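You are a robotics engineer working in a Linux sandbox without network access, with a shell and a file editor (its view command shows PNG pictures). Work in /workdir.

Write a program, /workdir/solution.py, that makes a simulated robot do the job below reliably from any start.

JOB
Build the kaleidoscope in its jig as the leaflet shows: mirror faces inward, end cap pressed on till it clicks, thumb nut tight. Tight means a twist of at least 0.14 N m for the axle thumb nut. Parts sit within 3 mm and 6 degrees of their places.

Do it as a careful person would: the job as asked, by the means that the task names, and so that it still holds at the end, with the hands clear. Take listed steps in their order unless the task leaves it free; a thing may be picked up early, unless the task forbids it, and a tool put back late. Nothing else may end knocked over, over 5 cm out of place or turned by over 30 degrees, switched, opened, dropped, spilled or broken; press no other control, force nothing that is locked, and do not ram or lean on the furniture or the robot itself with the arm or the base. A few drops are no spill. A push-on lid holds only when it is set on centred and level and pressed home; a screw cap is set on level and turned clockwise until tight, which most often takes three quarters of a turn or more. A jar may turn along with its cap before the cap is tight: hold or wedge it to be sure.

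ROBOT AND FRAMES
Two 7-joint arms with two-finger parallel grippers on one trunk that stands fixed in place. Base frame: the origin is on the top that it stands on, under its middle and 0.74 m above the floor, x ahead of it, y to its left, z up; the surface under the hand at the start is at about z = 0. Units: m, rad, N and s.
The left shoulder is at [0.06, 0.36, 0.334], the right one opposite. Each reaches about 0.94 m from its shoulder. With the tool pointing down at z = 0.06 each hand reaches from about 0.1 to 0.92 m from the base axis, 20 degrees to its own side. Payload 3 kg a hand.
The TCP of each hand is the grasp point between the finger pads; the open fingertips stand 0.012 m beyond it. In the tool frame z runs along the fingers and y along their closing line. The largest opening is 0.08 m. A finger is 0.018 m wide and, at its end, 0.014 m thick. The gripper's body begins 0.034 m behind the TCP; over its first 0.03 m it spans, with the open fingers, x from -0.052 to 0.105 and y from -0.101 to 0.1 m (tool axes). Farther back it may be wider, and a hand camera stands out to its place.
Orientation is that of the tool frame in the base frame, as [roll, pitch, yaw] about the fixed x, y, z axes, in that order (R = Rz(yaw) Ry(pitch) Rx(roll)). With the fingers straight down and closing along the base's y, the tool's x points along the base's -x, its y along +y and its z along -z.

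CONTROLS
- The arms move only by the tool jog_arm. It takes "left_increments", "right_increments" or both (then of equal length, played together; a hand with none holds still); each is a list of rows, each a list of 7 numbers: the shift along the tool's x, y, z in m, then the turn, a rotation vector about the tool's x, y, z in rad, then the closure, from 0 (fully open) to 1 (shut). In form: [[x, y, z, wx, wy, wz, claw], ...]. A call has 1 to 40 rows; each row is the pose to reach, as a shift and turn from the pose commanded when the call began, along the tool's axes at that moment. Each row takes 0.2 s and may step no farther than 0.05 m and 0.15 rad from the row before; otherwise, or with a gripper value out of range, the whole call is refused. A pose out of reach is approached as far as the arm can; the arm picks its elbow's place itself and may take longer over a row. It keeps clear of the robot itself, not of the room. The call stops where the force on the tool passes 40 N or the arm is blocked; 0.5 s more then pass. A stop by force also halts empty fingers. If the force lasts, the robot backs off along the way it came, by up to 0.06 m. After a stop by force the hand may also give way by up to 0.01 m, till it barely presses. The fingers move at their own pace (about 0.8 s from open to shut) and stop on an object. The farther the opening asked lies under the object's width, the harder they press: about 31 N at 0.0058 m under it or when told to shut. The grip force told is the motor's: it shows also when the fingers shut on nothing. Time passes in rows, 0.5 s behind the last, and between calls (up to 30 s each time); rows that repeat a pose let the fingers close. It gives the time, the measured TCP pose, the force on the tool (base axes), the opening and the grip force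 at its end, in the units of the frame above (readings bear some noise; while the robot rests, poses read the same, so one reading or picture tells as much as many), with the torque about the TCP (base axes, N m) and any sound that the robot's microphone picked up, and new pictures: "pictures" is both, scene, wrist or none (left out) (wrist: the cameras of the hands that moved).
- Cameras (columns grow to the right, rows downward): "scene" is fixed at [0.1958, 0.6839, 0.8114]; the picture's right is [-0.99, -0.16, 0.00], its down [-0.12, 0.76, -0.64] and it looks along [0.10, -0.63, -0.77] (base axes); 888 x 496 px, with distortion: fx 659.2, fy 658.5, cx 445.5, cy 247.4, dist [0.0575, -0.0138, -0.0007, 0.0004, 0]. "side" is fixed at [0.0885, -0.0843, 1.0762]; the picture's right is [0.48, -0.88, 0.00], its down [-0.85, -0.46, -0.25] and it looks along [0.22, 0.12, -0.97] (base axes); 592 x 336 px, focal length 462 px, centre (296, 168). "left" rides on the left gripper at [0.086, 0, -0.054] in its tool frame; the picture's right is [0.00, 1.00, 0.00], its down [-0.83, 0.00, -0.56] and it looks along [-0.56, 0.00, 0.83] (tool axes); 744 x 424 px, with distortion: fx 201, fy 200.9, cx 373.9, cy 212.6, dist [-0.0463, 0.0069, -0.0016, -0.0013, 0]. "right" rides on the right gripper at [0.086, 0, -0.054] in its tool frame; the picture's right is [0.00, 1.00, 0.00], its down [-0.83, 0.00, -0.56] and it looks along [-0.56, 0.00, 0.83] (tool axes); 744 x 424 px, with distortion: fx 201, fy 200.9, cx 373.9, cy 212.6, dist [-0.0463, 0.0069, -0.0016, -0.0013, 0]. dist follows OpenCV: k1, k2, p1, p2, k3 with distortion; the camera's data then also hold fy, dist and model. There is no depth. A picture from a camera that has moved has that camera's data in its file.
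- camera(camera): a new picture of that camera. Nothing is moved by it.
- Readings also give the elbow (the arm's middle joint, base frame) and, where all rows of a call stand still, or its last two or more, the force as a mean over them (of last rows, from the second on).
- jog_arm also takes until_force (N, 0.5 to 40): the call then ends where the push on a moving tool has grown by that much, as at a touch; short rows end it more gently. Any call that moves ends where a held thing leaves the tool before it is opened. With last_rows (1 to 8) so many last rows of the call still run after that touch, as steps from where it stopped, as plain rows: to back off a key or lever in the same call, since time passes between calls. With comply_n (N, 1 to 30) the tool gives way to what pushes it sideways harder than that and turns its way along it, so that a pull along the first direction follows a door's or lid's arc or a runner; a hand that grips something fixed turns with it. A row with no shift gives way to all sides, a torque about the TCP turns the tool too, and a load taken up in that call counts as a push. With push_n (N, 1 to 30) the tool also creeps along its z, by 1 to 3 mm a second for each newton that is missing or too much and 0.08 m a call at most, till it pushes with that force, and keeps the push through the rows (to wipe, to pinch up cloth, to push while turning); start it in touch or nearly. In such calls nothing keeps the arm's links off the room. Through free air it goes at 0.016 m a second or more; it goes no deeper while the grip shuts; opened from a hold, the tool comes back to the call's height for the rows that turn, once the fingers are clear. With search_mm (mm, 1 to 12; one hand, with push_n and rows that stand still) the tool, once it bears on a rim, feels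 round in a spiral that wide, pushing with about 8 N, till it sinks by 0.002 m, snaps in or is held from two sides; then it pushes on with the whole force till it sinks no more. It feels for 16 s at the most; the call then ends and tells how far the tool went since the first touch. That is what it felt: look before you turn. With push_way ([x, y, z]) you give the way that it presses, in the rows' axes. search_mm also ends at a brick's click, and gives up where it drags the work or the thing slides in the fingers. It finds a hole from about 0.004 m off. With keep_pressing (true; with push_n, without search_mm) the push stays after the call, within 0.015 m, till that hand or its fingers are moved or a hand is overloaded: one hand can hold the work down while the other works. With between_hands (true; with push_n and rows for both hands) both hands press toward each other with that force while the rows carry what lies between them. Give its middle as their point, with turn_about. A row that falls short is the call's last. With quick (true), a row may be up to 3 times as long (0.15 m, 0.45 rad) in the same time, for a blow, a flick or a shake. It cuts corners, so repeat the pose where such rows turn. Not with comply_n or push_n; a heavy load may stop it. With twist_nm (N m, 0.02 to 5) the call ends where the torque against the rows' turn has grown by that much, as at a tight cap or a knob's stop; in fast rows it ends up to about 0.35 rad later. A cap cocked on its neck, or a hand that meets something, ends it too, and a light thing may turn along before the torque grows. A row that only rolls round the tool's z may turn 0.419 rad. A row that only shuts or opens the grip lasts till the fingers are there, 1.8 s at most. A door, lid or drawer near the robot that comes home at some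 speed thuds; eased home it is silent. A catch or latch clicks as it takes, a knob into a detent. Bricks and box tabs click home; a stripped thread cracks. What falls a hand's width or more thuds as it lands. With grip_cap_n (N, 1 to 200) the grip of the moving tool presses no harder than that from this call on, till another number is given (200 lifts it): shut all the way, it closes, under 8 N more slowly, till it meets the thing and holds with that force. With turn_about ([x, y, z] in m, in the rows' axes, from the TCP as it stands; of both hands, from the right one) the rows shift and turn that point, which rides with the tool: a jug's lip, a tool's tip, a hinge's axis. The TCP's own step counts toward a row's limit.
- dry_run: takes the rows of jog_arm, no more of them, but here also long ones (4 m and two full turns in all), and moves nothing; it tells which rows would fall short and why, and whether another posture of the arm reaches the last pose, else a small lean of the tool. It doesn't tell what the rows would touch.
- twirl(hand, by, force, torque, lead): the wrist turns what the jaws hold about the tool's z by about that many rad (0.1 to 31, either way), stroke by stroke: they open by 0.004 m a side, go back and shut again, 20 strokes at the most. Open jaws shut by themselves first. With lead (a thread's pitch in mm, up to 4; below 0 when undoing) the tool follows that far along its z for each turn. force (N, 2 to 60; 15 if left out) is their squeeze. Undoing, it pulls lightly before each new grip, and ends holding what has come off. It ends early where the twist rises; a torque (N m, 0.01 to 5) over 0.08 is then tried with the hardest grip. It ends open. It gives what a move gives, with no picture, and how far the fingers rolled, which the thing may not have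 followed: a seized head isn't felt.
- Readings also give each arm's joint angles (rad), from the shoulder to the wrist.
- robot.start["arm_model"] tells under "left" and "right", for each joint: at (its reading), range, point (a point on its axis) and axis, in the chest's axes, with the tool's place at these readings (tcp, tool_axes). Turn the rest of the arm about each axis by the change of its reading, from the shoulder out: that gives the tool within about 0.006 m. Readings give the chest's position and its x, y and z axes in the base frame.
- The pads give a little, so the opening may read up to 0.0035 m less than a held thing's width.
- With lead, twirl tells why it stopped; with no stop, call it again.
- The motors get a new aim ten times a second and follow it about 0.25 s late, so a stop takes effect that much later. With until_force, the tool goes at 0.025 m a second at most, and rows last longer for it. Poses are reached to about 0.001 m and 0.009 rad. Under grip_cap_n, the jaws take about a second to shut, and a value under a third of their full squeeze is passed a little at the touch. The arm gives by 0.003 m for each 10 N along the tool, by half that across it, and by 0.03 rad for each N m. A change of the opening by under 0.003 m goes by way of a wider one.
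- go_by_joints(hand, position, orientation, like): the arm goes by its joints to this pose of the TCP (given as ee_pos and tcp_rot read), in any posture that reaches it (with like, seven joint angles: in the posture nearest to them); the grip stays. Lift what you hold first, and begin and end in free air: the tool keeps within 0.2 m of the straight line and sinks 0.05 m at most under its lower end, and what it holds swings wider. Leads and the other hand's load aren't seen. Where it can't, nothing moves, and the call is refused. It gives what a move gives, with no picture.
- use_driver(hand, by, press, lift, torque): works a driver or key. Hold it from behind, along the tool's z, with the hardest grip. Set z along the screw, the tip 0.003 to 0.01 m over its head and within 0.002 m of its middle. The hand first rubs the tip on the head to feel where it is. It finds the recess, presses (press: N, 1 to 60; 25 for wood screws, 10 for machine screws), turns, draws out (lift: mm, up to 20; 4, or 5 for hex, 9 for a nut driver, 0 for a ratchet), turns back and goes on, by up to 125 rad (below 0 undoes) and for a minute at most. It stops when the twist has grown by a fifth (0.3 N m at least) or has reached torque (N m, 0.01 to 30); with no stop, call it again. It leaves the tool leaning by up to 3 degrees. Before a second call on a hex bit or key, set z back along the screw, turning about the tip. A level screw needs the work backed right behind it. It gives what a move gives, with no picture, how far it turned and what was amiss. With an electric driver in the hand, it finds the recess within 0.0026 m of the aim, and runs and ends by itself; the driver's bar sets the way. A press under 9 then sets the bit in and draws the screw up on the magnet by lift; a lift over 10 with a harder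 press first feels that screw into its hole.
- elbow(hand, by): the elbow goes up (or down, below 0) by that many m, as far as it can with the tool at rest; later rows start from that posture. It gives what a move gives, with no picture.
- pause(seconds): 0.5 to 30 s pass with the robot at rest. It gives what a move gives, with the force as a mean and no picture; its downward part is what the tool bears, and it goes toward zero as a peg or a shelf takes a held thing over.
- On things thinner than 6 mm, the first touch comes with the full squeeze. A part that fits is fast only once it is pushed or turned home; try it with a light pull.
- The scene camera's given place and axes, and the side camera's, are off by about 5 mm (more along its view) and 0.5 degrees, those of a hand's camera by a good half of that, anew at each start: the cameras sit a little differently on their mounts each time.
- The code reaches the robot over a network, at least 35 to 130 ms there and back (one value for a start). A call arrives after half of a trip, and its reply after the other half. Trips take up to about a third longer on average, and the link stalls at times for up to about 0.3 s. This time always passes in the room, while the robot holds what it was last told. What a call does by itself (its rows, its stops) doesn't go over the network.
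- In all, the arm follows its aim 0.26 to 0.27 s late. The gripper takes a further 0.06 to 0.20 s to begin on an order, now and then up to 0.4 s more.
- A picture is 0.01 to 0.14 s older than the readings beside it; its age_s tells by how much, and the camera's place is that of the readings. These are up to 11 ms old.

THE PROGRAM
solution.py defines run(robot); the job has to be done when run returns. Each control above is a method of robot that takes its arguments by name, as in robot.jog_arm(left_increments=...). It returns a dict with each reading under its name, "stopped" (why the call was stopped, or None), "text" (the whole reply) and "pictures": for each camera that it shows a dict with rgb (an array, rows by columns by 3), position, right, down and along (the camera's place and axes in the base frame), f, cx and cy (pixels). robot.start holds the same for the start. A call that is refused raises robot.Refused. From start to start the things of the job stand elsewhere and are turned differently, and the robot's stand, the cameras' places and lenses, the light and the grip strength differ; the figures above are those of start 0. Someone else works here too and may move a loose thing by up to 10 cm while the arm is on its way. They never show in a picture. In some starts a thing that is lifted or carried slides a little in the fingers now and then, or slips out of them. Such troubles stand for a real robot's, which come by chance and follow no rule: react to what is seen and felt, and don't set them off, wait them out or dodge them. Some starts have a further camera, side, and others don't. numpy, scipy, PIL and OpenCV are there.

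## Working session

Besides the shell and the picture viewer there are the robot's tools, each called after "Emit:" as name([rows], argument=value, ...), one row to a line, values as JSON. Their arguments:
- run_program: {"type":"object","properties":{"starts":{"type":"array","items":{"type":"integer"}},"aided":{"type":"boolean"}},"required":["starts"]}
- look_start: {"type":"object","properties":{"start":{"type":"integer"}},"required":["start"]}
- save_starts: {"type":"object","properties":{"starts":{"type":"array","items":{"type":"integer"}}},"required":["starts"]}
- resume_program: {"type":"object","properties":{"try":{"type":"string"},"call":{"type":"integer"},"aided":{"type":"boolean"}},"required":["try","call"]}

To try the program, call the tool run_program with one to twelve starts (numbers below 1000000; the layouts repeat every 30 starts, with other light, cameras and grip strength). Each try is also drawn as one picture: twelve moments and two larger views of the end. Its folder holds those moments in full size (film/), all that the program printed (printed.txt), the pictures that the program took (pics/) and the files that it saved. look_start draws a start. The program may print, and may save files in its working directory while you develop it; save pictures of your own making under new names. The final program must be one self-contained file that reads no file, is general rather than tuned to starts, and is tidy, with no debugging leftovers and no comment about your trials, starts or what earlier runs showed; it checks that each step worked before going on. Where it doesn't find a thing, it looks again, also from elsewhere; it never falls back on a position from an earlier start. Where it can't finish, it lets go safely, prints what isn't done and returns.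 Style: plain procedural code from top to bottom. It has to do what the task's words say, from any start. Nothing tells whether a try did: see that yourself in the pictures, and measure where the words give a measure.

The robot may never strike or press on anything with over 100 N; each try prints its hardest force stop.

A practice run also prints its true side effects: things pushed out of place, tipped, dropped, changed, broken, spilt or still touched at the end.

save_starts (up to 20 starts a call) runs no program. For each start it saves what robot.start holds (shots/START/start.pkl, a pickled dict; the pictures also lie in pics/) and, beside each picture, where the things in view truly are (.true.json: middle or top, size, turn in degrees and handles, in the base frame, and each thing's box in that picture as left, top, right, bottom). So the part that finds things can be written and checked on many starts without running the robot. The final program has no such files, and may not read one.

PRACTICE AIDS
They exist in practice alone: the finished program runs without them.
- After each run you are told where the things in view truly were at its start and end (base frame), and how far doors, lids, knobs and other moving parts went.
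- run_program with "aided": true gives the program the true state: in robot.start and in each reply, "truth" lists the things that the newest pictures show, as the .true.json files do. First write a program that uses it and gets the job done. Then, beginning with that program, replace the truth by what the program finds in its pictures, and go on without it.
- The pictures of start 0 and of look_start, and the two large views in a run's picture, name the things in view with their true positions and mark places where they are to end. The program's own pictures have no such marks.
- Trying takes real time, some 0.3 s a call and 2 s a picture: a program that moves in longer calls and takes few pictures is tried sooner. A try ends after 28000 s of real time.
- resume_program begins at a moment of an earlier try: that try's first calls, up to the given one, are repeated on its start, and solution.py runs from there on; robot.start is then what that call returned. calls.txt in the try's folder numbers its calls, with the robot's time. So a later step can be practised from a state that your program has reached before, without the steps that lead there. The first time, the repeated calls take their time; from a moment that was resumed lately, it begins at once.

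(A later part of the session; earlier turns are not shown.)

```bash
cd /workdir && cat build.sh && wc src/*.py && cat src/a_head.py src/b_shapes.py src/c_plan.py
```

```text
#!/bin/bash
cd /workdir
cat src/[a-z]_*.py > lib.py
if [ "$1" = final ]; then grep -v 'S\.dbg' lib.py > solution.py; else cat lib.py dev_tail.py > solution.py; fi
python -m py_compile solution.py
   68   181  1612 src/a_head.py
  101   765  5523 src/b_shapes.py
  257  1892 14239 src/c_plan.py
  140   632  5209 src/d_move.py
  187  1356 10570 src/e_see.py
  176  1392 10066 src/f_find.py
  151   816  6249 src/g_look.py
  243  1640 12418 src/h_hand.py
  241  1199  9883 src/i_job.py
 1564  9873 75769 total
"""Builds the kaleidoscope in its jig, one hand at a time, guided by that hand's camera and by touch."""
from collections import Counter
from itertools import product
from types import SimpleNamespace

import cv2
import numpy as np
from scipy.ndimage import gaussian_filter1d, maximum_filter1d
from scipy.spatial.transform import Rotation

MM = 0.001
UP = np.array([0.0, 0.0, 1.0])
DOWN = np.diag([-1.0, 1.0, -1.0])

# What the program has learnt so far in this run.
S = SimpleNamespace()


# ---------------------------------------------------------------- poses (4 x 4 matrices)

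def rot(axis, degrees):
    return Rotation.from_euler(axis, degrees, degrees=True).as_matrix()


def pose(place=(0, 0, 0), turn=np.eye(3)):
    result = np.eye(4)
    result[:3, :3], result[:3, 3] = turn, place
    return result


def shifted(poses, by):
    result = np.array(poses)
    result[..., :3, 3] += by
    return result


def apply(frame, points):
    return np.asarray(points) @ frame[:3, :3].T + frame[:3, 3]


def inverse(frames):
    return np.linalg.inv(frames)


def rotvec(turn):
    return Rotation.from_matrix(turn).as_rotvec()


def spin(vector):
    return Rotation.from_rotvec(vector).as_matrix()


def yaw_of(frame):
    return np.degrees(np.arctan2(frame[1, 0], frame[0, 0]))


def heading_of(frame):
    """The direction that a frame's z axis leans in."""
    return np.degrees(np.arctan2(frame[1, 2], frame[0, 2]))


def tilt_of(frame):
    return np.degrees(np.arccos(np.clip(frame[..., 2, 2], -1, 1)))


def unit(vector):
    return vector / (np.linalg.norm(vector, axis=-1, keepdims=True) + 1e-12)


# ---------------------------------------------------------------- shapes (given in mm)

def ring(radius, corners=24, first=0):
    angles = np.radians(first + np.arange(corners) * 360 / corners)
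    return radius * np.c_[np.cos(angles), np.sin(angles)]


def triangle(inradius, blunt=0.1):
    """One side faces +x, the apex -x. The corners are cut back by blunt."""
    half = (np.sqrt(3) * inradius - blunt * 2 / np.sqrt(3))
    return np.concatenate([np.array([[inradius, -half], [inradius, half]]) @ rot('z', turn)[:2, :2].T for turn in (0, 120, 240)])


def oblong(x0, x1, y0, y1):
    return np.array([[x0, y0], [x1, y0], [x1, y1], [x0, y1]], float)


def solid(outline, low, high, tint=None):
    """An upright convex prism. tint weighs red, green and blue so that it outshines what lies behind it."""
    outline, low, high = np.array(outline) * MM, low * MM, high * MM
    sides = np.roll(outline, -1, 0) - outline
    normals = unit(np.c_[sides[:, 1], -sides[:, 0]])
    planes = np.r_[np.c_[normals, np.zeros(len(normals)), (normals * outline).sum(1)], [[0, 0, 1, high], [0, 0, -1, -low]]]
    rim = np.concatenate([corner + np.outer(np.arange(0, 1, 1 / np.ceil(np.linalg.norm(side) / 0.01)), side)
                          for corner, side in zip(outline, sides)])
    levels = np.linspace(low, high, int((high - low) / 0.012) + 2)
    lid = (rim[::2] + outline.mean(0)) / 2
    skin = np.concatenate([np.c_[rim, np.full(len(rim), z)] for z in levels] + [np.c_[lid, np.full(len(lid), high)]])
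    return SimpleNamespace(outline=outline, low=low, high=high, round=len(outline) > 8, planes=planes, rim=rim, skin=skin, tint=tint)


def wheel(pane_tint, hub_tint):
    return [solid(ring(38), 0, 3.3), solid(ring(35.5), 4.1, 4.3, pane_tint), solid(ring(7.75), 4.3, 14.2, hub_tint), solid(ring(2.6), 14.2, 14.3, DARK)]


BOARD_HALF, BOARD_TOP = np.array([0.165, 0.36]), 0.012
AXLE, AXLE_TIP = np.array([0.023, 0.0, 0.0]), 0.2005
# Pictures are balanced so that the board has this colour.
WOOD = np.array([1.15, 1.03, 0.82])
DARK, BRASS, RED, GREEN, GREY = (-0.6, -0.6, -0.6), (0.7, 0.05, -1.05), (0.8, -0.3, -0.5), (-0.8, 0.6, 0.2), (-0.9, 0, 1.25)
HOLDERS = [(-20, y) for y in (130, 195, 260)]
MIRRORS = ['mirror 1', 'mirror 2', 'mirror 3']
# A mirror's frame is at one end, with x out of its dark back.
MIRROR_FOOT = np.array([0, 0, -0.122])
OTHER_END = pose(MIRROR_FOOT, rot('x', 180))
MIRROR_FACE = np.array([(0.001, y, z) for y in (-0.009, 0, 0.009) for z in np.arange(-0.11, 0, 0.02)])
SHAPES = {
    'board': [solid(oblong(-165, 165, -360, 360), 0, 11.3), solid(oblong(-165, 165, -360, 360), 11.8, 12, (1, 0, 0))],
    'jig': [solid(triangle(28.4), 12, 42.5, DARK)] + [solid(oblong(-10, 10, -23, 23) + place, 12, 36) for place in HOLDERS],
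    'barrel': [solid(triangle(16.45, 2.6), 12, 122.5, (-0.7, 0, 0.7)), solid(ring(4.5, 6) + (23, 0), 100, 151),
               solid(ring(2.3) + (23, 0), 151, 200.5, BRASS)],
    'mirror': [solid(oblong(-1, 1, -16, 16), -122, 0, (-0.8, 0.1, -0.8))],
    'fallen mirror': [solid(oblong(-1, 1, -16, 16), -122, 0, GREY)],
    'cap': [solid(triangle(16.7), 0, 17.3, BRASS), solid(ring(12.9), 17.3, 24)],
    'red wheel': wheel((0.4, -0.2, -0.8), None),
    'green wheel': wheel((-1, 0.25, 0.1), BRASS),
    'spacer': [solid(ring(6.85), 0, 10, DARK)],
    'nut': [solid(ring(6.5), 0, 5.2, BRASS), solid(ring(12.2), 5.2, 14.3, BRASS)],
}
# The other loose parts, the easiest to find first: tint, radius, the width and the height at which the fingertips take them,
# and the tilts in degrees at which they may come to rest. PROPPED is the tilt of one that lies on an edge or on something else.
PROPPED = 16
PARTS = {name: SimpleNamespace(tint=tint, radius=radius * MM, width=width * MM, grip_at=grip_at * MM, tilts=tilts)
         for name, tint, radius, width, grip_at, tilts in (
             ('red wheel', RED, 38, 15.5, 6, (0, PROPPED)), ('green wheel', GREEN, 38, 15.5, 6, (0, PROPPED)),
             ('cap', BRASS, 26, 26, 18.7, (0, PROPPED, 90, 119.6, 180)), ('nut', BRASS, 12.3, 25, 2.5, (0, 90, 180, 42.4)),
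             ('spacer', DARK, 7, 14, 1.5, (0, 90)))}


def thing(kind, frame, doubt=(1, 1, 0, 0, 0, 0)):
    """doubt tells how unsure its place is along and about each of the base's axes, compared with the others."""
    return SimpleNamespace(kind=kind, frame=frame, solids=SHAPES[kind], doubt=np.array(doubt))


def skin_of(item):
    return np.concatenate([part.skin for part in item.solids])


def middle_of(item):
    return apply(item.frame, (item.solids[0].low + item.solids[-1].high) / 2 * UP)


def radius_of(name):
    return PARTS[name].radius if name in PARTS else 0.06


def laid(item, place):
    """A thing's frame when it is moved so that its middle is over a place and its lowest point level with that."""
    return shifted(item.frame, np.subtract(place, (*middle_of(item)[:2], apply(item.frame, skin_of(item))[:, 2].min())))


def hand_blocks(opening):
    """The gripper as boxes in the tool frame, each a pair of opposite corners; the two fingertips come first."""
    side = opening / 2 / MM
    blocks = [[(-9, way * side, -8), (9, way * (side + 14), 12)] for way in (1, -1)]
    blocks += [[(-11, way * side, -36), (11, way * (side + 26), -8)] for way in (1, -1)]
    blocks += [[(-21, -103, -64), (21, 103, -33)], [(-33, -103, -102), (33, 103, -62)],
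               [(-56, -21, -105), (-20, 21, -42)], [(74, -27, -100), (118, 27, -46)], [(20, -22, -125), (100, 22, -64)]]
    return np.sort(np.array(blocks, float), axis=1) * MM


# ---------------------------------------------------------------- the arm and what it must keep clear of

# Balls (x, y, z, radius) round the two arm bases and the post between them.
STAND = np.array([(0.06, y, z, r) for y in (-0.36, 0.36) for z, r in ((0.02, 0.077), (0.08, 0.068), (0.13, 0.061), (0.18, 0.061), (0.26, 0.08), (0.33, 0.08))]
                 + [(0.06, y, 0.02, 0.08) for y in (-0.31, 0.31)] + [(0.02, 0, 0.04, 0.08), (0.01, 0, 0.12, 0.06)]
                 + [(0.02 - 0.2 * z, 0, z, 0.03) for z in np.arange(0.2, 1.0, 0.04)])
# The side wall, the back wall and the leaflet as planes (normal, offset) in the board's frame.
ROOM = np.array([(0, 1, 0, -0.59), (-1, 0, 0, -0.41), (-0.866, 0, 0.5, -0.156)])
BOARD_RIM = np.c_[SHAPES['board'][0].rim, np.full(len(SHAPES['board'][0].rim), BOARD_TOP - 0.003)]
CORNERS = np.array(list(product((0, 1), repeat=3)))
# How much of the usual distance from its end stops each joint needs; the elbow's angle does not drift.
NEED = np.array([1, 1, 1, 0.4, 1, 1, 1])
HOME = np.array([0.4, -0.15, 0.15, 2.2, 0.0, 1.15, -0.8])
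OTHER = {'left': 'right', 'right': 'left'}
PARKED = np.array([0.55, -0.4, 0, 1.1, 0, 1.1, -0.8])


def read_arm(start, hand):
    """An arm's model. The two are mirror images, which sense tells apart. mount and balance correct its camera."""
    model, chest = start['arm_model'][hand], np.array(start['chest position'])
    low, high = np.array(model['range']).T
    return SimpleNamespace(hand=hand, at=np.array(model['at']), low=low, high=high, sense=np.sign(model['axis'][0][2]),
                           point=np.array(model['point']) + chest, axis=unit(np.array(model['axis'])),
                           tool=pose(np.array(model['tcp']) + chest, spin(rotvec(np.array(model['tool_axes']).T))),
                           mount=np.eye(4), balance=np.ones(3), calibrated=False, refused=[])


def chain(q):
    """The tool's pose, the joints' places and the joints' axes for each posture in q."""
    turn, shift = np.tile(np.eye(3), (len(q), 1, 1)), np.zeros((len(q), 3))
    points, axes = np.empty((2, len(q), 7, 3))
    for i, (point, axis) in enumerate(zip(S.arm.point, S.arm.axis)):
        points[:, i], axes[:, i] = turn @ point + shift, turn @ axis
        turn = turn @ spin(np.outer(q[:, i] - S.arm.at[i], axis))
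        shift = points[:, i] - turn @ point
    frames = np.tile(np.eye(4), (len(q), 1, 1))
    frames[:, :3, :3], frames[:, :3, 3] = turn, shift
    return frames @ S.arm.tool, points, axes


def follow(q, goals, rounds, margin=0.0):
    """Brings postures to their tool poses by the least joint motion, as the arm does. Also gives the misses."""
    for left in range(rounds, -1, -1):
        tool, points, axes = chain(q)
        miss = np.c_[goals[..., :3, 3] - tool[:, :3, 3], 0.3 * rotvec(goals[..., :3, :3] @ tool[:, :3, :3].transpose(0, 2, 1))]
        if left:
            jacobian = np.concatenate([np.cross(axes, tool[:, None, :3, 3] - points), 0.3 * axes], 2)
            step = (jacobian @ np.linalg.solve(jacobian.transpose(0, 2, 1) @ jacobian + 1e-4 * np.eye(6), miss[..., None]))[..., 0]
            q = np.clip(q + step / np.maximum(1, np.abs(step).max(1, keepdims=True) / 0.4), S.arm.low + margin, S.arm.high - margin)
    return q, np.linalg.norm(miss, axis=1)


def between(first, last, share):
    """Poses on the straight way from first to last."""
    result = shifted(first, share * (last[..., :3, 3] - first[..., :3, 3]))
    result[..., :3, :3] = first[..., :3, :3] @ spin(share * rotvec(np.swapaxes(first[..., :3, :3], -1, -2) @ last[..., :3, :3]))
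    return result


def floor_at(points, border):
    inside = (np.abs(apply(inverse(S.board.frame), points)[..., :2]) < BOARD_HALF + border).all(-1)
    return np.where(inside, BOARD_TOP, 0.0)


def room_gap(points):
    return (apply(inverse(S.board.frame), points) @ ROOM[:, :3].T - ROOM[:, 3]).min(-1)


def obstacles(skip=()):
    """All that stands about, as balls (x, y, z, radius)."""
    points = [apply(item.frame, skin_of(item)) for name, item in S.things.items() if name not in skip]
    points.append(apply(S.board.frame, BOARD_RIM))
    return np.concatenate([S.body] + [np.c_[p, np.zeros(len(p))] for p in points])


def block_gap(frames, block, balls):
    """How far a box, given in each of the frames, stays from the balls."""
    local = (balls[..., :3] - frames[:, None, :3, 3]) @ frames[:, :3, :3]
    beyond = np.abs(local - block.mean(0)) - (block[1] - block[0]) / 2
    return (np.linalg.norm(np.maximum(beyond, 0), axis=-1) + np.minimum(beyond.max(-1), 0) - balls[..., 3]).min(-1)


def hand_gap(tools, opening, skip=(), load=True):
    """How far the gripper, and with load what it holds, stays from the room and the things at each tool pose."""
    balls, places = obstacles(skip), tools[:, :3, 3]
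    outside = np.maximum(places.min(0, initial=9) - balls[:, :3], balls[:, :3] - places.max(0, initial=-9)).max(1) - balls[:, 3]
    balls = balls[(outside < 0.19) | (balls[:, 3] > 0)]
    blocks = [(tools, block) for block in hand_blocks(opening)]
    if load and S.held:
        skin = skin_of(S.held)
        blocks.append((tools @ S.grip, np.array([skin.min(0), skin.max(0)])))
    gap = np.full(len(tools), np.inf)
    for index, (frames, block) in enumerate(blocks):
        corners = block[CORNERS, np.arange(3)] @ frames[:, :3, :3].transpose(0, 2, 1) + frames[:, None, :3, 3]
        height = corners[..., 2] - floor_at(corners, 0.002) + (0.003 if index < 2 else 0)
        gap = np.minimum.reduce([gap, height.min(1), room_gap(corners).min(1), block_gap(frames, block, balls)])
    return gap


def arm_balls(q):
    """The tool's pose in each posture, and balls round the links: two at the shoulder, two on the upper arm, and on to the hand."""
    tools, p, a = chain(q)
    a[:, [2, 4, 5, 6]] *= S.arm.sense
    shoulder, elbow, wrist, knuckle = p[:, 1], p[:, 3], p[:, 4], p[:, 6] - 0.107 * a[:, 6]
    links = [(shoulder + 0.072 * a[:, 1], 0.057), (shoulder - 0.072 * a[:, 1], 0.057),
             (shoulder + 0.14 * a[:, 2], 0.06), (shoulder + 0.22 * a[:, 2], 0.06),
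             (elbow + 0.056 * a[:, 3], 0.06), (elbow - 0.056 * a[:, 3], 0.06),
             (wrist - 0.3 * a[:, 4], 0.06), (wrist - 0.21 * a[:, 4], 0.06),
             (wrist - 0.12 * a[:, 4] + 0.07 * a[:, 5], 0.04), (wrist + 0.075 * a[:, 5], 0.057), (wrist, 0.057),
             (knuckle - 0.035 * a[:, 6], 0.05), (knuckle + 0.02 * a[:, 6], 0.05), (knuckle + 0.08 * a[:, 6], 0.048)]
    return tools, np.stack([np.c_[centre, np.full(len(q), radius)] for centre, radius in links], 1)


def ball_gap(some, others):
    """How far balls stay from other balls, for each posture."""
    some, others = some[..., :, None, :], others[..., None, :, :]
    return (np.linalg.norm(some[..., :3] - others[..., :3], axis=-1) - some[..., 3] - others[..., 3]).min((-1, -2))


def arm_gap(q):
    """How far the arm's links stay from the room, the things and the robot itself in each posture."""
    tools, links = arm_balls(q)
    balls = obstacles()
    balls = np.r_[S.body, balls[(balls[:, 3] == 0) & (balls[:, 2] > 0.1)][::2]]
    off_base = S.body[np.abs(S.body[:, 1] - S.arm.point[0, 1]) > 0.1]
    gaps = [(np.minimum(room_gap(links[:, 2:, :3]), links[:, 2:, 2] - 0.04) - links[:, 2:, 3]).min(1),
            ball_gap(links[:, 2:8], off_base), ball_gap(links[:, 8:], balls), ball_gap(links[:, 7:], links[:, :2]) - 0.024]
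    return np.min(gaps + [block_gap(tools, block, links[:, :4]) - 0.005 for block in hand_blocks(0.08)[4:]], axis=0)


def switch_arm(hand):
    """Plans for that arm from now on, with the other one parked."""
    S.arm = S.arms[OTHER[hand]]
    tools, links = arm_balls(PARKED[None])
    S.body = np.r_[STAND, links[0] + (0, 0, 0, 0.012), [(*apply(tools[0], (0.015, 0, -0.06)), 0.13)]]
    S.arm = S.arms[hand]


def joint_room(q):
    return (np.minimum(q - S.arm.low, S.arm.high - q) / NEED).min(-1)


def trace(q, goals):
    """Where straight moves take the postures q, with the least gap and the least joint travel left on the way."""
    first = chain(q)[0]
    goals = np.broadcast_to(goals, first.shape)
    length = np.linalg.norm(goals[:, :3, 3] - first[:, :3, 3], axis=1) + 0.2 * np.linalg.norm(rotvec((inverse(first) @ goals)[:, :3, :3]), axis=1)
    gap, room = np.full((2, len(q)), np.inf)
    for share in np.linspace(0, 1, int(length.max() / 0.025) + 2)[1:]:
        q, miss = follow(q, between(first, goals, share), 2)
        gap = np.minimum(gap, np.where(miss < 0.003, arm_gap(q), np.inf))
        room = np.minimum(room, np.where(miss < 0.003, joint_room(q), -1))
    return q, gap, room


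def postures(workplaces, entries):
    """Distinct postures at the entries from which the arm can go straight to their workplaces: cost, index and posture."""
    seeds, owners, random = [], [], np.random.default_rng(len(S.arm.refused))
    for index, goal in enumerate(workplaces):
        bearing = S.arm.sense * np.arctan2(*(goal[:2, 3] - S.arm.point[0, :2])[::-1])
        roll = bearing - S.arm.sense * np.radians(yaw_of(goal)) + np.pi
        seeds.append(S.q)
        for swivel, flip in product((-1.1, -0.5, 0.1, 0.6, 1.2), (-2.4, -1.2, 0.0, 1.2, 2.4)):
            seeds.append([bearing - swivel, 0.1, swivel, 2.2, flip, 0.9, (roll + flip + 3.9) % (2 * np.pi) - 3.9])
        seeds += list(random.uniform(S.arm.low, S.arm.high, (300 // len(workplaces) ** 2, 7)) * (0.5, 1, 0.8, 1, 0.7, 1, 1))
        owners += [index] * (len(seeds) - len(owners))
    owners = np.array(owners)
    q, _ = follow(np.array(seeds), workplaces[owners], 14, margin=0.35 * NEED)
    q, miss = follow(q, workplaces[owners], 14, margin=0.12 * NEED)
    q, owners = q[miss < 0.001], owners[miss < 0.001]
    if not len(q):
        return []
    gap_there = arm_gap(q)
    q, gap, room = trace(q, entries[owners])
    gap = np.minimum(gap, gap_there)
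    cost = (40 * np.maximum(0.035 - gap, 0) + 3 * np.maximum(0.3 - room, 0)
            + 0.15 * np.abs(q - S.q).max(1) + 0.2 * np.abs(q - HOME)[:, [2, 4]].sum(1) + np.maximum(np.abs(q[:, 0]) - 1.6, 0))
    result = []
    for i in np.argsort(cost):
        if gap[i] > 0.009 and room[i] > 0.07 and all(np.abs(q[i] - other).max() > 0.25 for other in S.arm.refused + [r[2] for r in result]):
            result.append((cost[i], owners[i], q[i]))
    return result


def joint_way(first, last):
    return first + np.linspace(0, 1, int(np.abs(last - first).max() / 0.05) + 2)[:, None] * (last - first)


def way_is_clear(first, last, opening):
    """Whether the arm may go by its joints between two postures."""
    way = joint_way(first, last)
    if any(np.abs(way[1:] - refused).max(1).min() < 0.08 for refused in S.arm.refused) or arm_gap(way).min() < 0.005:
        return False
    gaps = hand_gap(chain(way)[0], opening)
    return gaps.min() > min(0.02, gaps[0] - 0.002, gaps[-1] - 0.002)


def raised(q, opening):
    """The postures that are passed in lifting the tool straight up, and those of them from which it may swing away."""
    passed, tool = [q], chain(q[None])[0]
    free = [hand_gap(tool, opening)[0]]
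    for lift in (0.05, 0.1, 0.16, 0.24):
        higher, gap, room = trace(passed[-1][None], shifted(tool, lift * UP))
        gaps = hand_gap(np.concatenate([shifted(tool, z * UP) for z in np.arange(0, lift + 0.01, 0.01)]), opening)
        if gap[0] < 0.003 or room[0] < 0.04 or gaps.min() < min(0.003, gaps[0] - 0.001):
            break
        passed.append(higher[0])
        free.append(gaps[-1])
    return passed, [i for i, gap in enumerate(free) if gap >= min(0.012, max(free))]


def winding_way(first, last, opening, patience):
    """The postures between two others on a way that is found by growing a tree of clear moves from each at random, or None."""
    random, trees = np.random.default_rng(0), [[[first]], [[last]]]
    for turn in range(patience):
        own, other = trees[turn % 2], trees[1 - turn % 2]
        target = np.clip(random.normal((own[0][0] + HOME) / 2, 0.9), S.arm.low + 0.15, S.arm.high - 0.15)
        path = min(own, key=lambda path: np.linalg.norm(path[-1] - target))
        q = path[-1] + random.uniform(0.2, 0.9) * unit(target - path[-1])
        before, after = hand_gap(chain(np.array([path[-1], q]))[0], opening)
        if after > min(before + 0.003, 0.03) and joint_room(q) > 0.1 and way_is_clear(path[-1], q, opening):
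            own.append(path + [q])
            for meeting in sorted(other, key=lambda path: np.linalg.norm(path[-1] - q))[:2]:
                if way_is_clear(q, meeting[-1], opening):
                    return (own[-1] + meeting[::-1])[::-1 if turn % 2 else 1][1:-1]
    return None


def route(goal, patience):
    """The postures to pass on the lowest clear route to a posture, or None. With patience it may be a winding one."""
    opening = max(S.width, 0.01)
    (starts, free_starts), (ends, free_ends) = raised(S.q, opening), raised(goal, opening)
    pairs = sorted(product(free_starts, free_ends), key=sum)
    for i, j in pairs:
        if way_is_clear(starts[i], ends[j], opening):
            return starts[1:i + 1] + ends[j::-1]
    for (i, j), via in product(pairs[::-1][:6], (HOME, HOME + (0.3, -0.2, 0, -0.3, 0, 0.4, 0))):
        via = np.r_[via[:6], (starts[i][6] + ends[j][6]) / 2]
        if way_is_clear(starts[i], via, opening) and way_is_clear(via, ends[j], opening):
            return starts[1:i + 1] + [via] + ends[j::-1]
    i, j = pairs[-1]
    middle = winding_way(starts[i], ends[j], opening, patience)
    return middle and starts[1:i + 1] + middle + ends[j::-1]


def options_for(workplaces, entries, costs, limit):
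    """Ways to serve one of the workplaces at a cost under the limit, the best first: cost, index and the posture at the entry."""
    order = [index for index in np.argsort(costs, kind='stable') if costs[index] < limit]
    options = []
    for first in range(0, len(order), 10):
        chunk = np.array(order[first:first + 10])
        if options and options[0][0] < costs[chunk[0]] + 0.4:
            break
        options += [(cost + costs[chunk[i]], chunk[i], q) for cost, i, q in postures(workplaces[chunk], entries[chunk])]
        options.sort(key=lambda option: option[0])
    return [option for option in options if option[0] < limit]
```

```bash
cd /workdir && cat src/d_move.py src/e_see.py
```

```text
# ---------------------------------------------------------------- moving

class Setback(Exception):
    """A step did not work out; it may be tried again."""


class NoWay(Setback):
    """The arm at work cannot do what was planned."""


def reading(name):
    return S.reply[f'{S.arm.hand}_{name}']


def note(reply, goal=None):
    """Takes the readings from a reply; goal is the pose that was asked for."""
    S.reply = reply
    S.tool = pose(reading('ee_pos'), Rotation.from_euler('xyz', reading('tcp_rot')).as_matrix())
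    S.aim = S.tool if goal is None or reply['stopped'] else goal
    S.q, S.width = np.array(reading('joint angles')), reading('grip_width')
    if S.held:
        S.held.frame = S.tool @ S.grip
        if S.width < 0.006:
            S.held = S.held_name = None
            raise Setback('the part has slipped out of the fingers')
    return reply


def play(rows, goal, **options):
    return note(S.robot.jog_arm(**{f'{S.arm.hand}_increments': [[*row, S.closure] for row in rows]}, **options), goal)


def by_joints(goal, like):
    reply = note(S.robot.go_by_joints(hand=S.arm.hand, position=goal[:3, 3].tolist(), like=like.tolist(),
                                      orientation=Rotation.from_matrix(goal[:3, :3]).as_euler('xyz').tolist()), goal)
    if reply['stopped']:
        raise Setback('the arm was stopped on its way: ' + reply['stopped'])


def jog(goal, step=0.03, force=8):
    """A straight move of the tool that ends early at a touch of that force. Tells whether it touched."""
    if trace(S.q[None], goal)[1][0] < min(0, arm_gap(S.q[None])[0] - 0.004):
        raise NoWay('the arm has no room for a straight move')
    move = inverse(S.aim) @ goal
    move = np.r_[move[:3, 3], rotvec(move[:3, :3])]
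    count = int(min(38, max(np.linalg.norm(move[:3]) / step, np.linalg.norm(move[3:]) / 0.12) + 1))
    stopped = play([(move * min(k / count, 1)).tolist() for k in range(1, count + 2)], goal, until_force=force)['stopped']
    if stopped and 'as much as was asked' not in stopped:
        raise Setback('the hand was stopped: ' + stopped)
    if not stopped and np.linalg.norm((goal - S.tool)[:3, 3]) > 0.008:
        S.aim = S.tool
        raise NoWay('the arm fell short in a straight move')
    return bool(stopped)


def settle(goal):
    """A short move through free air that ends more exactly than rows do."""
    try:
        by_joints(goal, follow(S.q[None], goal, 6)[0][0])
    except S.robot.Refused:
        jog(goal)


def stand(rows, **options):
    """Rows that ask for no motion, for the fingers or for pressing."""
    play([[0] * 6] * rows, None if options else S.aim, **options)


def set_opening(opening):
    S.closure = float(1 - min(opening, 0.08) / 0.08)
    stand(5)


def travel(postures_to_pass):
    """Takes the arm through postures, in shorter strides where long ones are refused. Tells whether it arrived.

    Rows may come nearer to the robot itself than a move by the joints, so they are the last resort.
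    """
    for last in postures_to_pass:
        first, done, stride = S.q, 0.0, 1.2
        length = np.abs(last - first).max() + 1e-6
        while done < 0.999:
            share = done + (1 - done) / np.ceil((1 - done) * length / stride)
            q = first + share * (last - first)
            goal = chain(q[None])[0][0]
            try:
                by_joints(goal, q)
            except S.robot.Refused:
                if (share - done) * length > 0.2:
                    stride = (share - done) * length / 2.9
                    continue
                S.arm.refused.append(q)
                if np.abs(last - q).max() > 0.45 and np.abs(first - q).max() > 0.45 or jog(goal, step=0.01):
                    return False
                S.arm.refused.pop()
            done = share
    return True


def go_to_best(workplaces, entries, costs, limit=np.inf):
    """Goes to the entry of the best workplace that the arm can serve at a cost under the limit. Returns its index."""
    costs = np.array(costs, float)
    for patience in (0, 0, 200, 200):
        for cost, index, q in options_for(workplaces, entries, costs, limit)[:5]:
            way = route(q, patience)
            if not way:
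                costs[index] += 1
            elif travel(way):
                return index
            else:
                break
    raise NoWay('the arm cannot get there')


def rise(least=0.04):
    """Lifts the hand straight up until it, and what it holds, is well clear of everything."""
    lifts = np.arange(least, 0.15, 0.01)
    gaps = hand_gap(np.array([shifted(S.aim, lift * UP) for lift in lifts]), max(S.width, 0.01))
    if jog(shifted(S.aim, lifts[np.argmax(gaps > 0.005)] * UP), step=0.01, force=12):
        raise Setback('the hand caught on something as it rose')


def park():
    for _ in range(3):
        way = route(PARKED, 200)
        if way and travel(way):
            return
        rise()
    raise Setback('the arm cannot be parked')


def use_hand(hand):
    """Changes over to that hand, if the other one is at work."""
    if hand != S.arm.hand:
        park()
        switch_arm(hand)
        note(S.reply)
        S.closure = float(np.clip(1 - S.width / 0.08, 0, 1))


# ---------------------------------------------------------------- seeing: models are fitted to the edges in pictures

STEP = 0.25
CAMERA = np.array([0.086, 0.0, -0.054])


def view_of(picture):
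    axes = np.array([picture['right'], picture['down'], picture['along']]).T
    return SimpleNamespace(image=picture['rgb'].astype(np.float32), camera=pose(apply(S.tool, CAMERA), spin(rotvec(axes))),
                           focus=np.array([picture['f'], picture.get('fy', picture['f'])]),
                           centre=np.array([picture['cx'], picture['cy']]), dist=picture.get('dist', np.zeros(5)),
                           tool=S.tool, opening=S.width)


def shoot():
    note(S.robot.pause(seconds=0.5), S.aim)
    return view_of(S.robot.camera(camera=S.arm.hand)['pictures'][S.arm.hand])


def eye_of(view):
    return (view.camera @ S.arm.mount)[:3, 3]


def project(view, points):
    local = apply(inverse(view.camera @ S.arm.mount), points)
    x, y = np.clip(local[:, :2] / np.maximum(local[:, 2:], 1e-3), -2.5, 2.5).T
    k1, k2, p1, p2, k3 = view.dist
    r = x * x + y * y
    radial = 1 + r * (k1 + r * (k2 + r * k3))
    return view.centre + view.focus * np.c_[x * radial + 2 * p1 * x * y + p2 * (r + 2 * x * x),
                                            y * radial + 2 * p2 * x * y + p1 * (r + 2 * y * y)]


def sample(image, pixels):
    pixels = pixels.astype(np.float32)
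    return cv2.remap(image, pixels[..., 0], pixels[..., 1], cv2.INTER_CUBIC, borderMode=cv2.BORDER_REPLICATE)


def in_sight(view, points, own=None):
    """Which points lie in the picture with nothing known in front of them. own is the thing that they belong to."""
    eye, pixels = eye_of(view), project(view, points)
    seen = ((pixels > 4) & (pixels < np.array(view.image.shape[1::-1]) - 5)).all(1)
    blockers = [(view.tool, np.c_[np.r_[np.eye(3), -np.eye(3)], np.r_[high, -low]], 0.0005) for low, high in hand_blocks(view.opening)[:6]]
    for item in {id(item): item for item in (S.board, S.held, own, *S.things.values()) if item}.values():
        blockers += [(item.frame, part.planes, -0.0003 if item is own or item is S.board else 0.0015) for part in item.solids]
    for frame, planes, growth in blockers:
        planes = np.c_[planes[:, :3], -planes[:, 3] - growth] @ inverse(frame)
        here, there = points[seen] @ planes[:, :3].T + planes[:, 3], planes[:, :3] @ eye + planes[:, 3]
        share = here / (here - there + 1e-12)
        enters, leaves = np.where(here > there, share, 0).max(1, initial=0), np.where(here > there, 1, share).min(1, initial=1)
        seen[seen] = enters >= leaves
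    return seen


def rim_of(part, spacing):
    """Points round a solid's outline and its direction there."""
    if part.round:
        middle = part.outline.mean(0)
        radius = np.linalg.norm(part.outline[0] - middle)
        spokes = ring(1, max(12, int(2 * np.pi * (radius + 0.001) / spacing)))
        return middle + radius * spokes, spokes[:, ::-1] * (-1, 1)
    points, ways = [], []
    for corner, side in zip(part.outline, np.roll(part.outline, -1, 0) - part.outline):
        shares = np.linspace(0, 1, int(np.linalg.norm(side) / spacing) + 1)[1:-1]
        points.append(corner + np.outer(shares, side))
        ways.append(np.tile(unit(side), (len(shares), 1)))
    return np.concatenate(points), np.concatenate(ways)


def silhouette(part, eye):
    """Points on a solid's outline as the eye sees it, and the outline's direction there, anticlockwise."""
    sight = eye - (*part.outline.mean(0), part.high)
    spacing = np.linalg.norm(sight) / 100
    rim, way = rim_of(part, spacing)
    facing = ((eye[:2] - rim) * way[:, ::-1] * (1, -1)).sum(1) > 0
    points, ways = [], []
    for z, lid_faces, sign in ((part.high, eye[2] > part.high, 1), (part.low, eye[2] < part.low, -1)):
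        points.append(np.c_[rim, np.full(len(rim), z)][facing != lid_faces])
        ways.append(np.c_[way, np.zeros(len(rim))][facing != lid_faces] * (sign if lid_faces else -sign))
    facing = part.planes[:-2, :3] @ eye > part.planes[:-2, 3]
    heights = np.linspace(part.low, part.high, int((part.high - part.low) / spacing * np.linalg.norm(unit(sight)[:2])) + 1)[1:-1]
    for corner in np.flatnonzero(facing != np.roll(facing, 1)):
        points.append(np.c_[np.tile(part.outline[corner], (len(heights), 1)), heights])
        ways.append(np.tile(-UP if facing[corner] else UP, (len(heights), 1)))
    return np.concatenate(points), np.concatenate(ways)


def edges_of(item, view):
    """The edge points that a thing shows in a view and their directions, both in the thing's frame, and their tints."""
    parts = [part for part in item.solids if part.tint]
    points, ways = zip(*[silhouette(part, apply(inverse(item.frame), eye_of(view))) for part in parts])
    tints = np.repeat([part.tint for part in parts], [len(some) for some in points], axis=0)
    points, ways = np.concatenate(points), np.concatenate(ways)
    seen = in_sight(view, apply(item.frame, points), item)
    return points[seen], ways[seen], tints[seen]


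def pad_edges(view):
    """The same for the faces that the black finger pads turn to the camera, in the tool frame."""
    side = view.opening / 2 / MM
    outlines = [silhouette(solid(oblong(-8.75, 8.75, y, y + 9.6), -4, 9.1), CAMERA) for y in (side, -side - 9.6)]
    points, ways = map(np.concatenate, zip(*outlines))
    keep = (points[:, 0] > 0.0087) & (np.abs(points[:, 1]) > (side + 3) * MM)
    return points[keep], ways[keep], np.tile(DARK, (keep.sum(), 1))


def contrasts(view, pixels, normals, tints, reach):
    """How sharply the tint falls across each edge, in steps from -reach to reach pixels outward.

    Brass may glare instead, and a mirror may show any colour.
    """
    offsets = np.arange(-reach / STEP - 2, reach / STEP + 3) * STEP
    lines = pixels[:, None] + offsets[:, None] * normals[:, None]
    colours = sum(sample(view.image, lines + shift * normals[:, None, ::-1] * (1, -1)) for shift in (-1, 0, 1)) / 3
    glaring = (tints == BRASS).all(1)[:, None] & (np.roll(colours[..., 0], 3, 1)[:, :-4] > 240)
    colours = colours * S.arm.balance
    falls = colours[:, :-4] - colours[:, 4:]
    light = colours[:, len(offsets) // 2 - 8:len(offsets) // 2 + 9].mean((1, 2))
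    tinted = (falls * tints[:, None]).sum(2)
    # The camera sharpens its pictures, which draws a faint reversed edge on each side of a strong one.
    tinted -= 0.12 * np.maximum(maximum_filter1d(-tinted, 25), 0)
    change = np.abs(falls).mean(2)
    change = (tints == GREY).all(1)[:, None] * (change - 0.2 * maximum_filter1d(change, 25))
    return np.maximum.reduce([tinted, glaring * np.maximum(falls.mean(2), 0), change]) / (light[:, None] + 25)


def best_change(peaks, slopes, amounts, change, search):
    """The change of the unknowns that brings most edge points onto peaks of contrast, and how well each then lies."""
    reach = (peaks.shape[1] - 1) / 2 * STEP
    random = np.random.default_rng(0)
    for scale in (1, 0.4, 0.15) if search else ():
        table = gaussian_filter1d(maximum_filter1d(peaks, 3 + 2 * int(reach * scale / 4)), 1.5)
        tries = change + search * scale * np.r_[[0 * change], random.normal(size=(700, len(change)))]
        columns = np.clip((slopes @ tries.T + reach) / STEP + 0.5, 0, peaks.shape[1] - 1).astype(int)
        change = tries[np.argmax(np.take_along_axis(table, columns, 1).sum(0) - ((amounts + tries) ** 2).sum(1))]
    for width in (1.0, 0.8, 0.6, 0.6, 0.6):
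        misses = np.arange(peaks.shape[1]) * STEP - reach - (slopes @ change)[:, None]
        pulls = peaks * np.exp(-0.5 * (misses / width) ** 2)
        pull = pulls.sum(1)
        weights, misses = 4 * pull / (pull + 0.3), (pulls * misses).sum(1) / (pull + 1e-9)
        change = change + np.linalg.solve((slopes.T * weights) @ slopes + np.eye(len(change)), slopes.T @ (weights * misses) - amounts - change)
    S.dbg = 0, 0, 0, misses, pull
    return change, np.minimum(pull / 0.5, 1)


def fit(views, items, spreads, mount_spread=(0, 0, 0, 0, 0, 0)):
    """Moves things, and the camera on its mount, until their edges lie on those in the pictures.

    A spread tells how unsure a frame is, in mm and degrees: along and about its own axes if the hand carries it, else the base's.
    Returns the share of the edge points that found an edge, and their number.
    """
    pivots = [item.frame if item is S.held else pose(middle_of(item)) for item in items] + [S.arm.mount]
    rests = inverse(pivots) @ np.array([item.frame for item in items] + [S.arm.mount])
    spread = (np.array([*spreads, mount_spread]) * np.repeat([MM, np.pi / 180], 3)).ravel()
    basis = np.diag(spread)[spread > 0]

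    def place(amounts):
        *frames, S.arm.mount = pivots @ np.array([pose(change[:3], spin(change[3:])) for change in (amounts @ basis).reshape(-1, 6)]) @ rests
        for item, frame in zip(items, frames):
            item.frame = frame

    def pixels_at(amounts, ahead=0.0):
        place(amounts)
        return [project(view, apply(item.frame, points + ahead * ways)) for view, item, points, ways, _ in edges]

    amounts, swell = np.zeros(len(basis)), 0.0
    for search in (1.0, 0.25, 0.0):
        edges = [(view, item, *edges_of(item, view)) for view in views for item in items]
        if any(mount_spread):
            edges += [(view, SimpleNamespace(frame=view.tool), *pad_edges(view)) for view in views]
        edges = [edge for edge in edges if len(edge[2])]
        if not edges:
            return 0.0, 0
        pixels = pixels_at(amounts)
        normals = [unit(ahead - here)[:, ::-1] * (-1, 1) for ahead, here in zip(pixels_at(amounts, 1e-4), pixels)]
        slopes = np.array([((np.concatenate(pixels_at(amounts + step)) - np.concatenate(pixels)) * np.concatenate(normals)).sum(1)
                           for step in 0.01 * np.eye(len(basis))]).T / 0.01
        reach = int(min(3 + 2.5 * search * np.median(np.linalg.norm(slopes, axis=1)), 30))
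        contrast = np.concatenate([contrasts(edge[0], here, normal, edge[4], reach) for edge, here, normal in zip(edges, pixels, normals)])
        peaks = np.where(contrast >= maximum_filter1d(contrast, 5), contrast ** 2 / (contrast ** 2 + 0.06 ** 2), 0)
        # Blur makes a whole outline look a little larger or smaller, which is one more unknown.
        change, found = best_change(peaks, np.c_[slopes, np.full(len(slopes), 0.15)], np.r_[amounts, 0], np.r_[0 * amounts, swell], search)
        amounts, swell = amounts + change[:-1], change[-1]
        place(amounts)
    return found.mean(), len(found)
```

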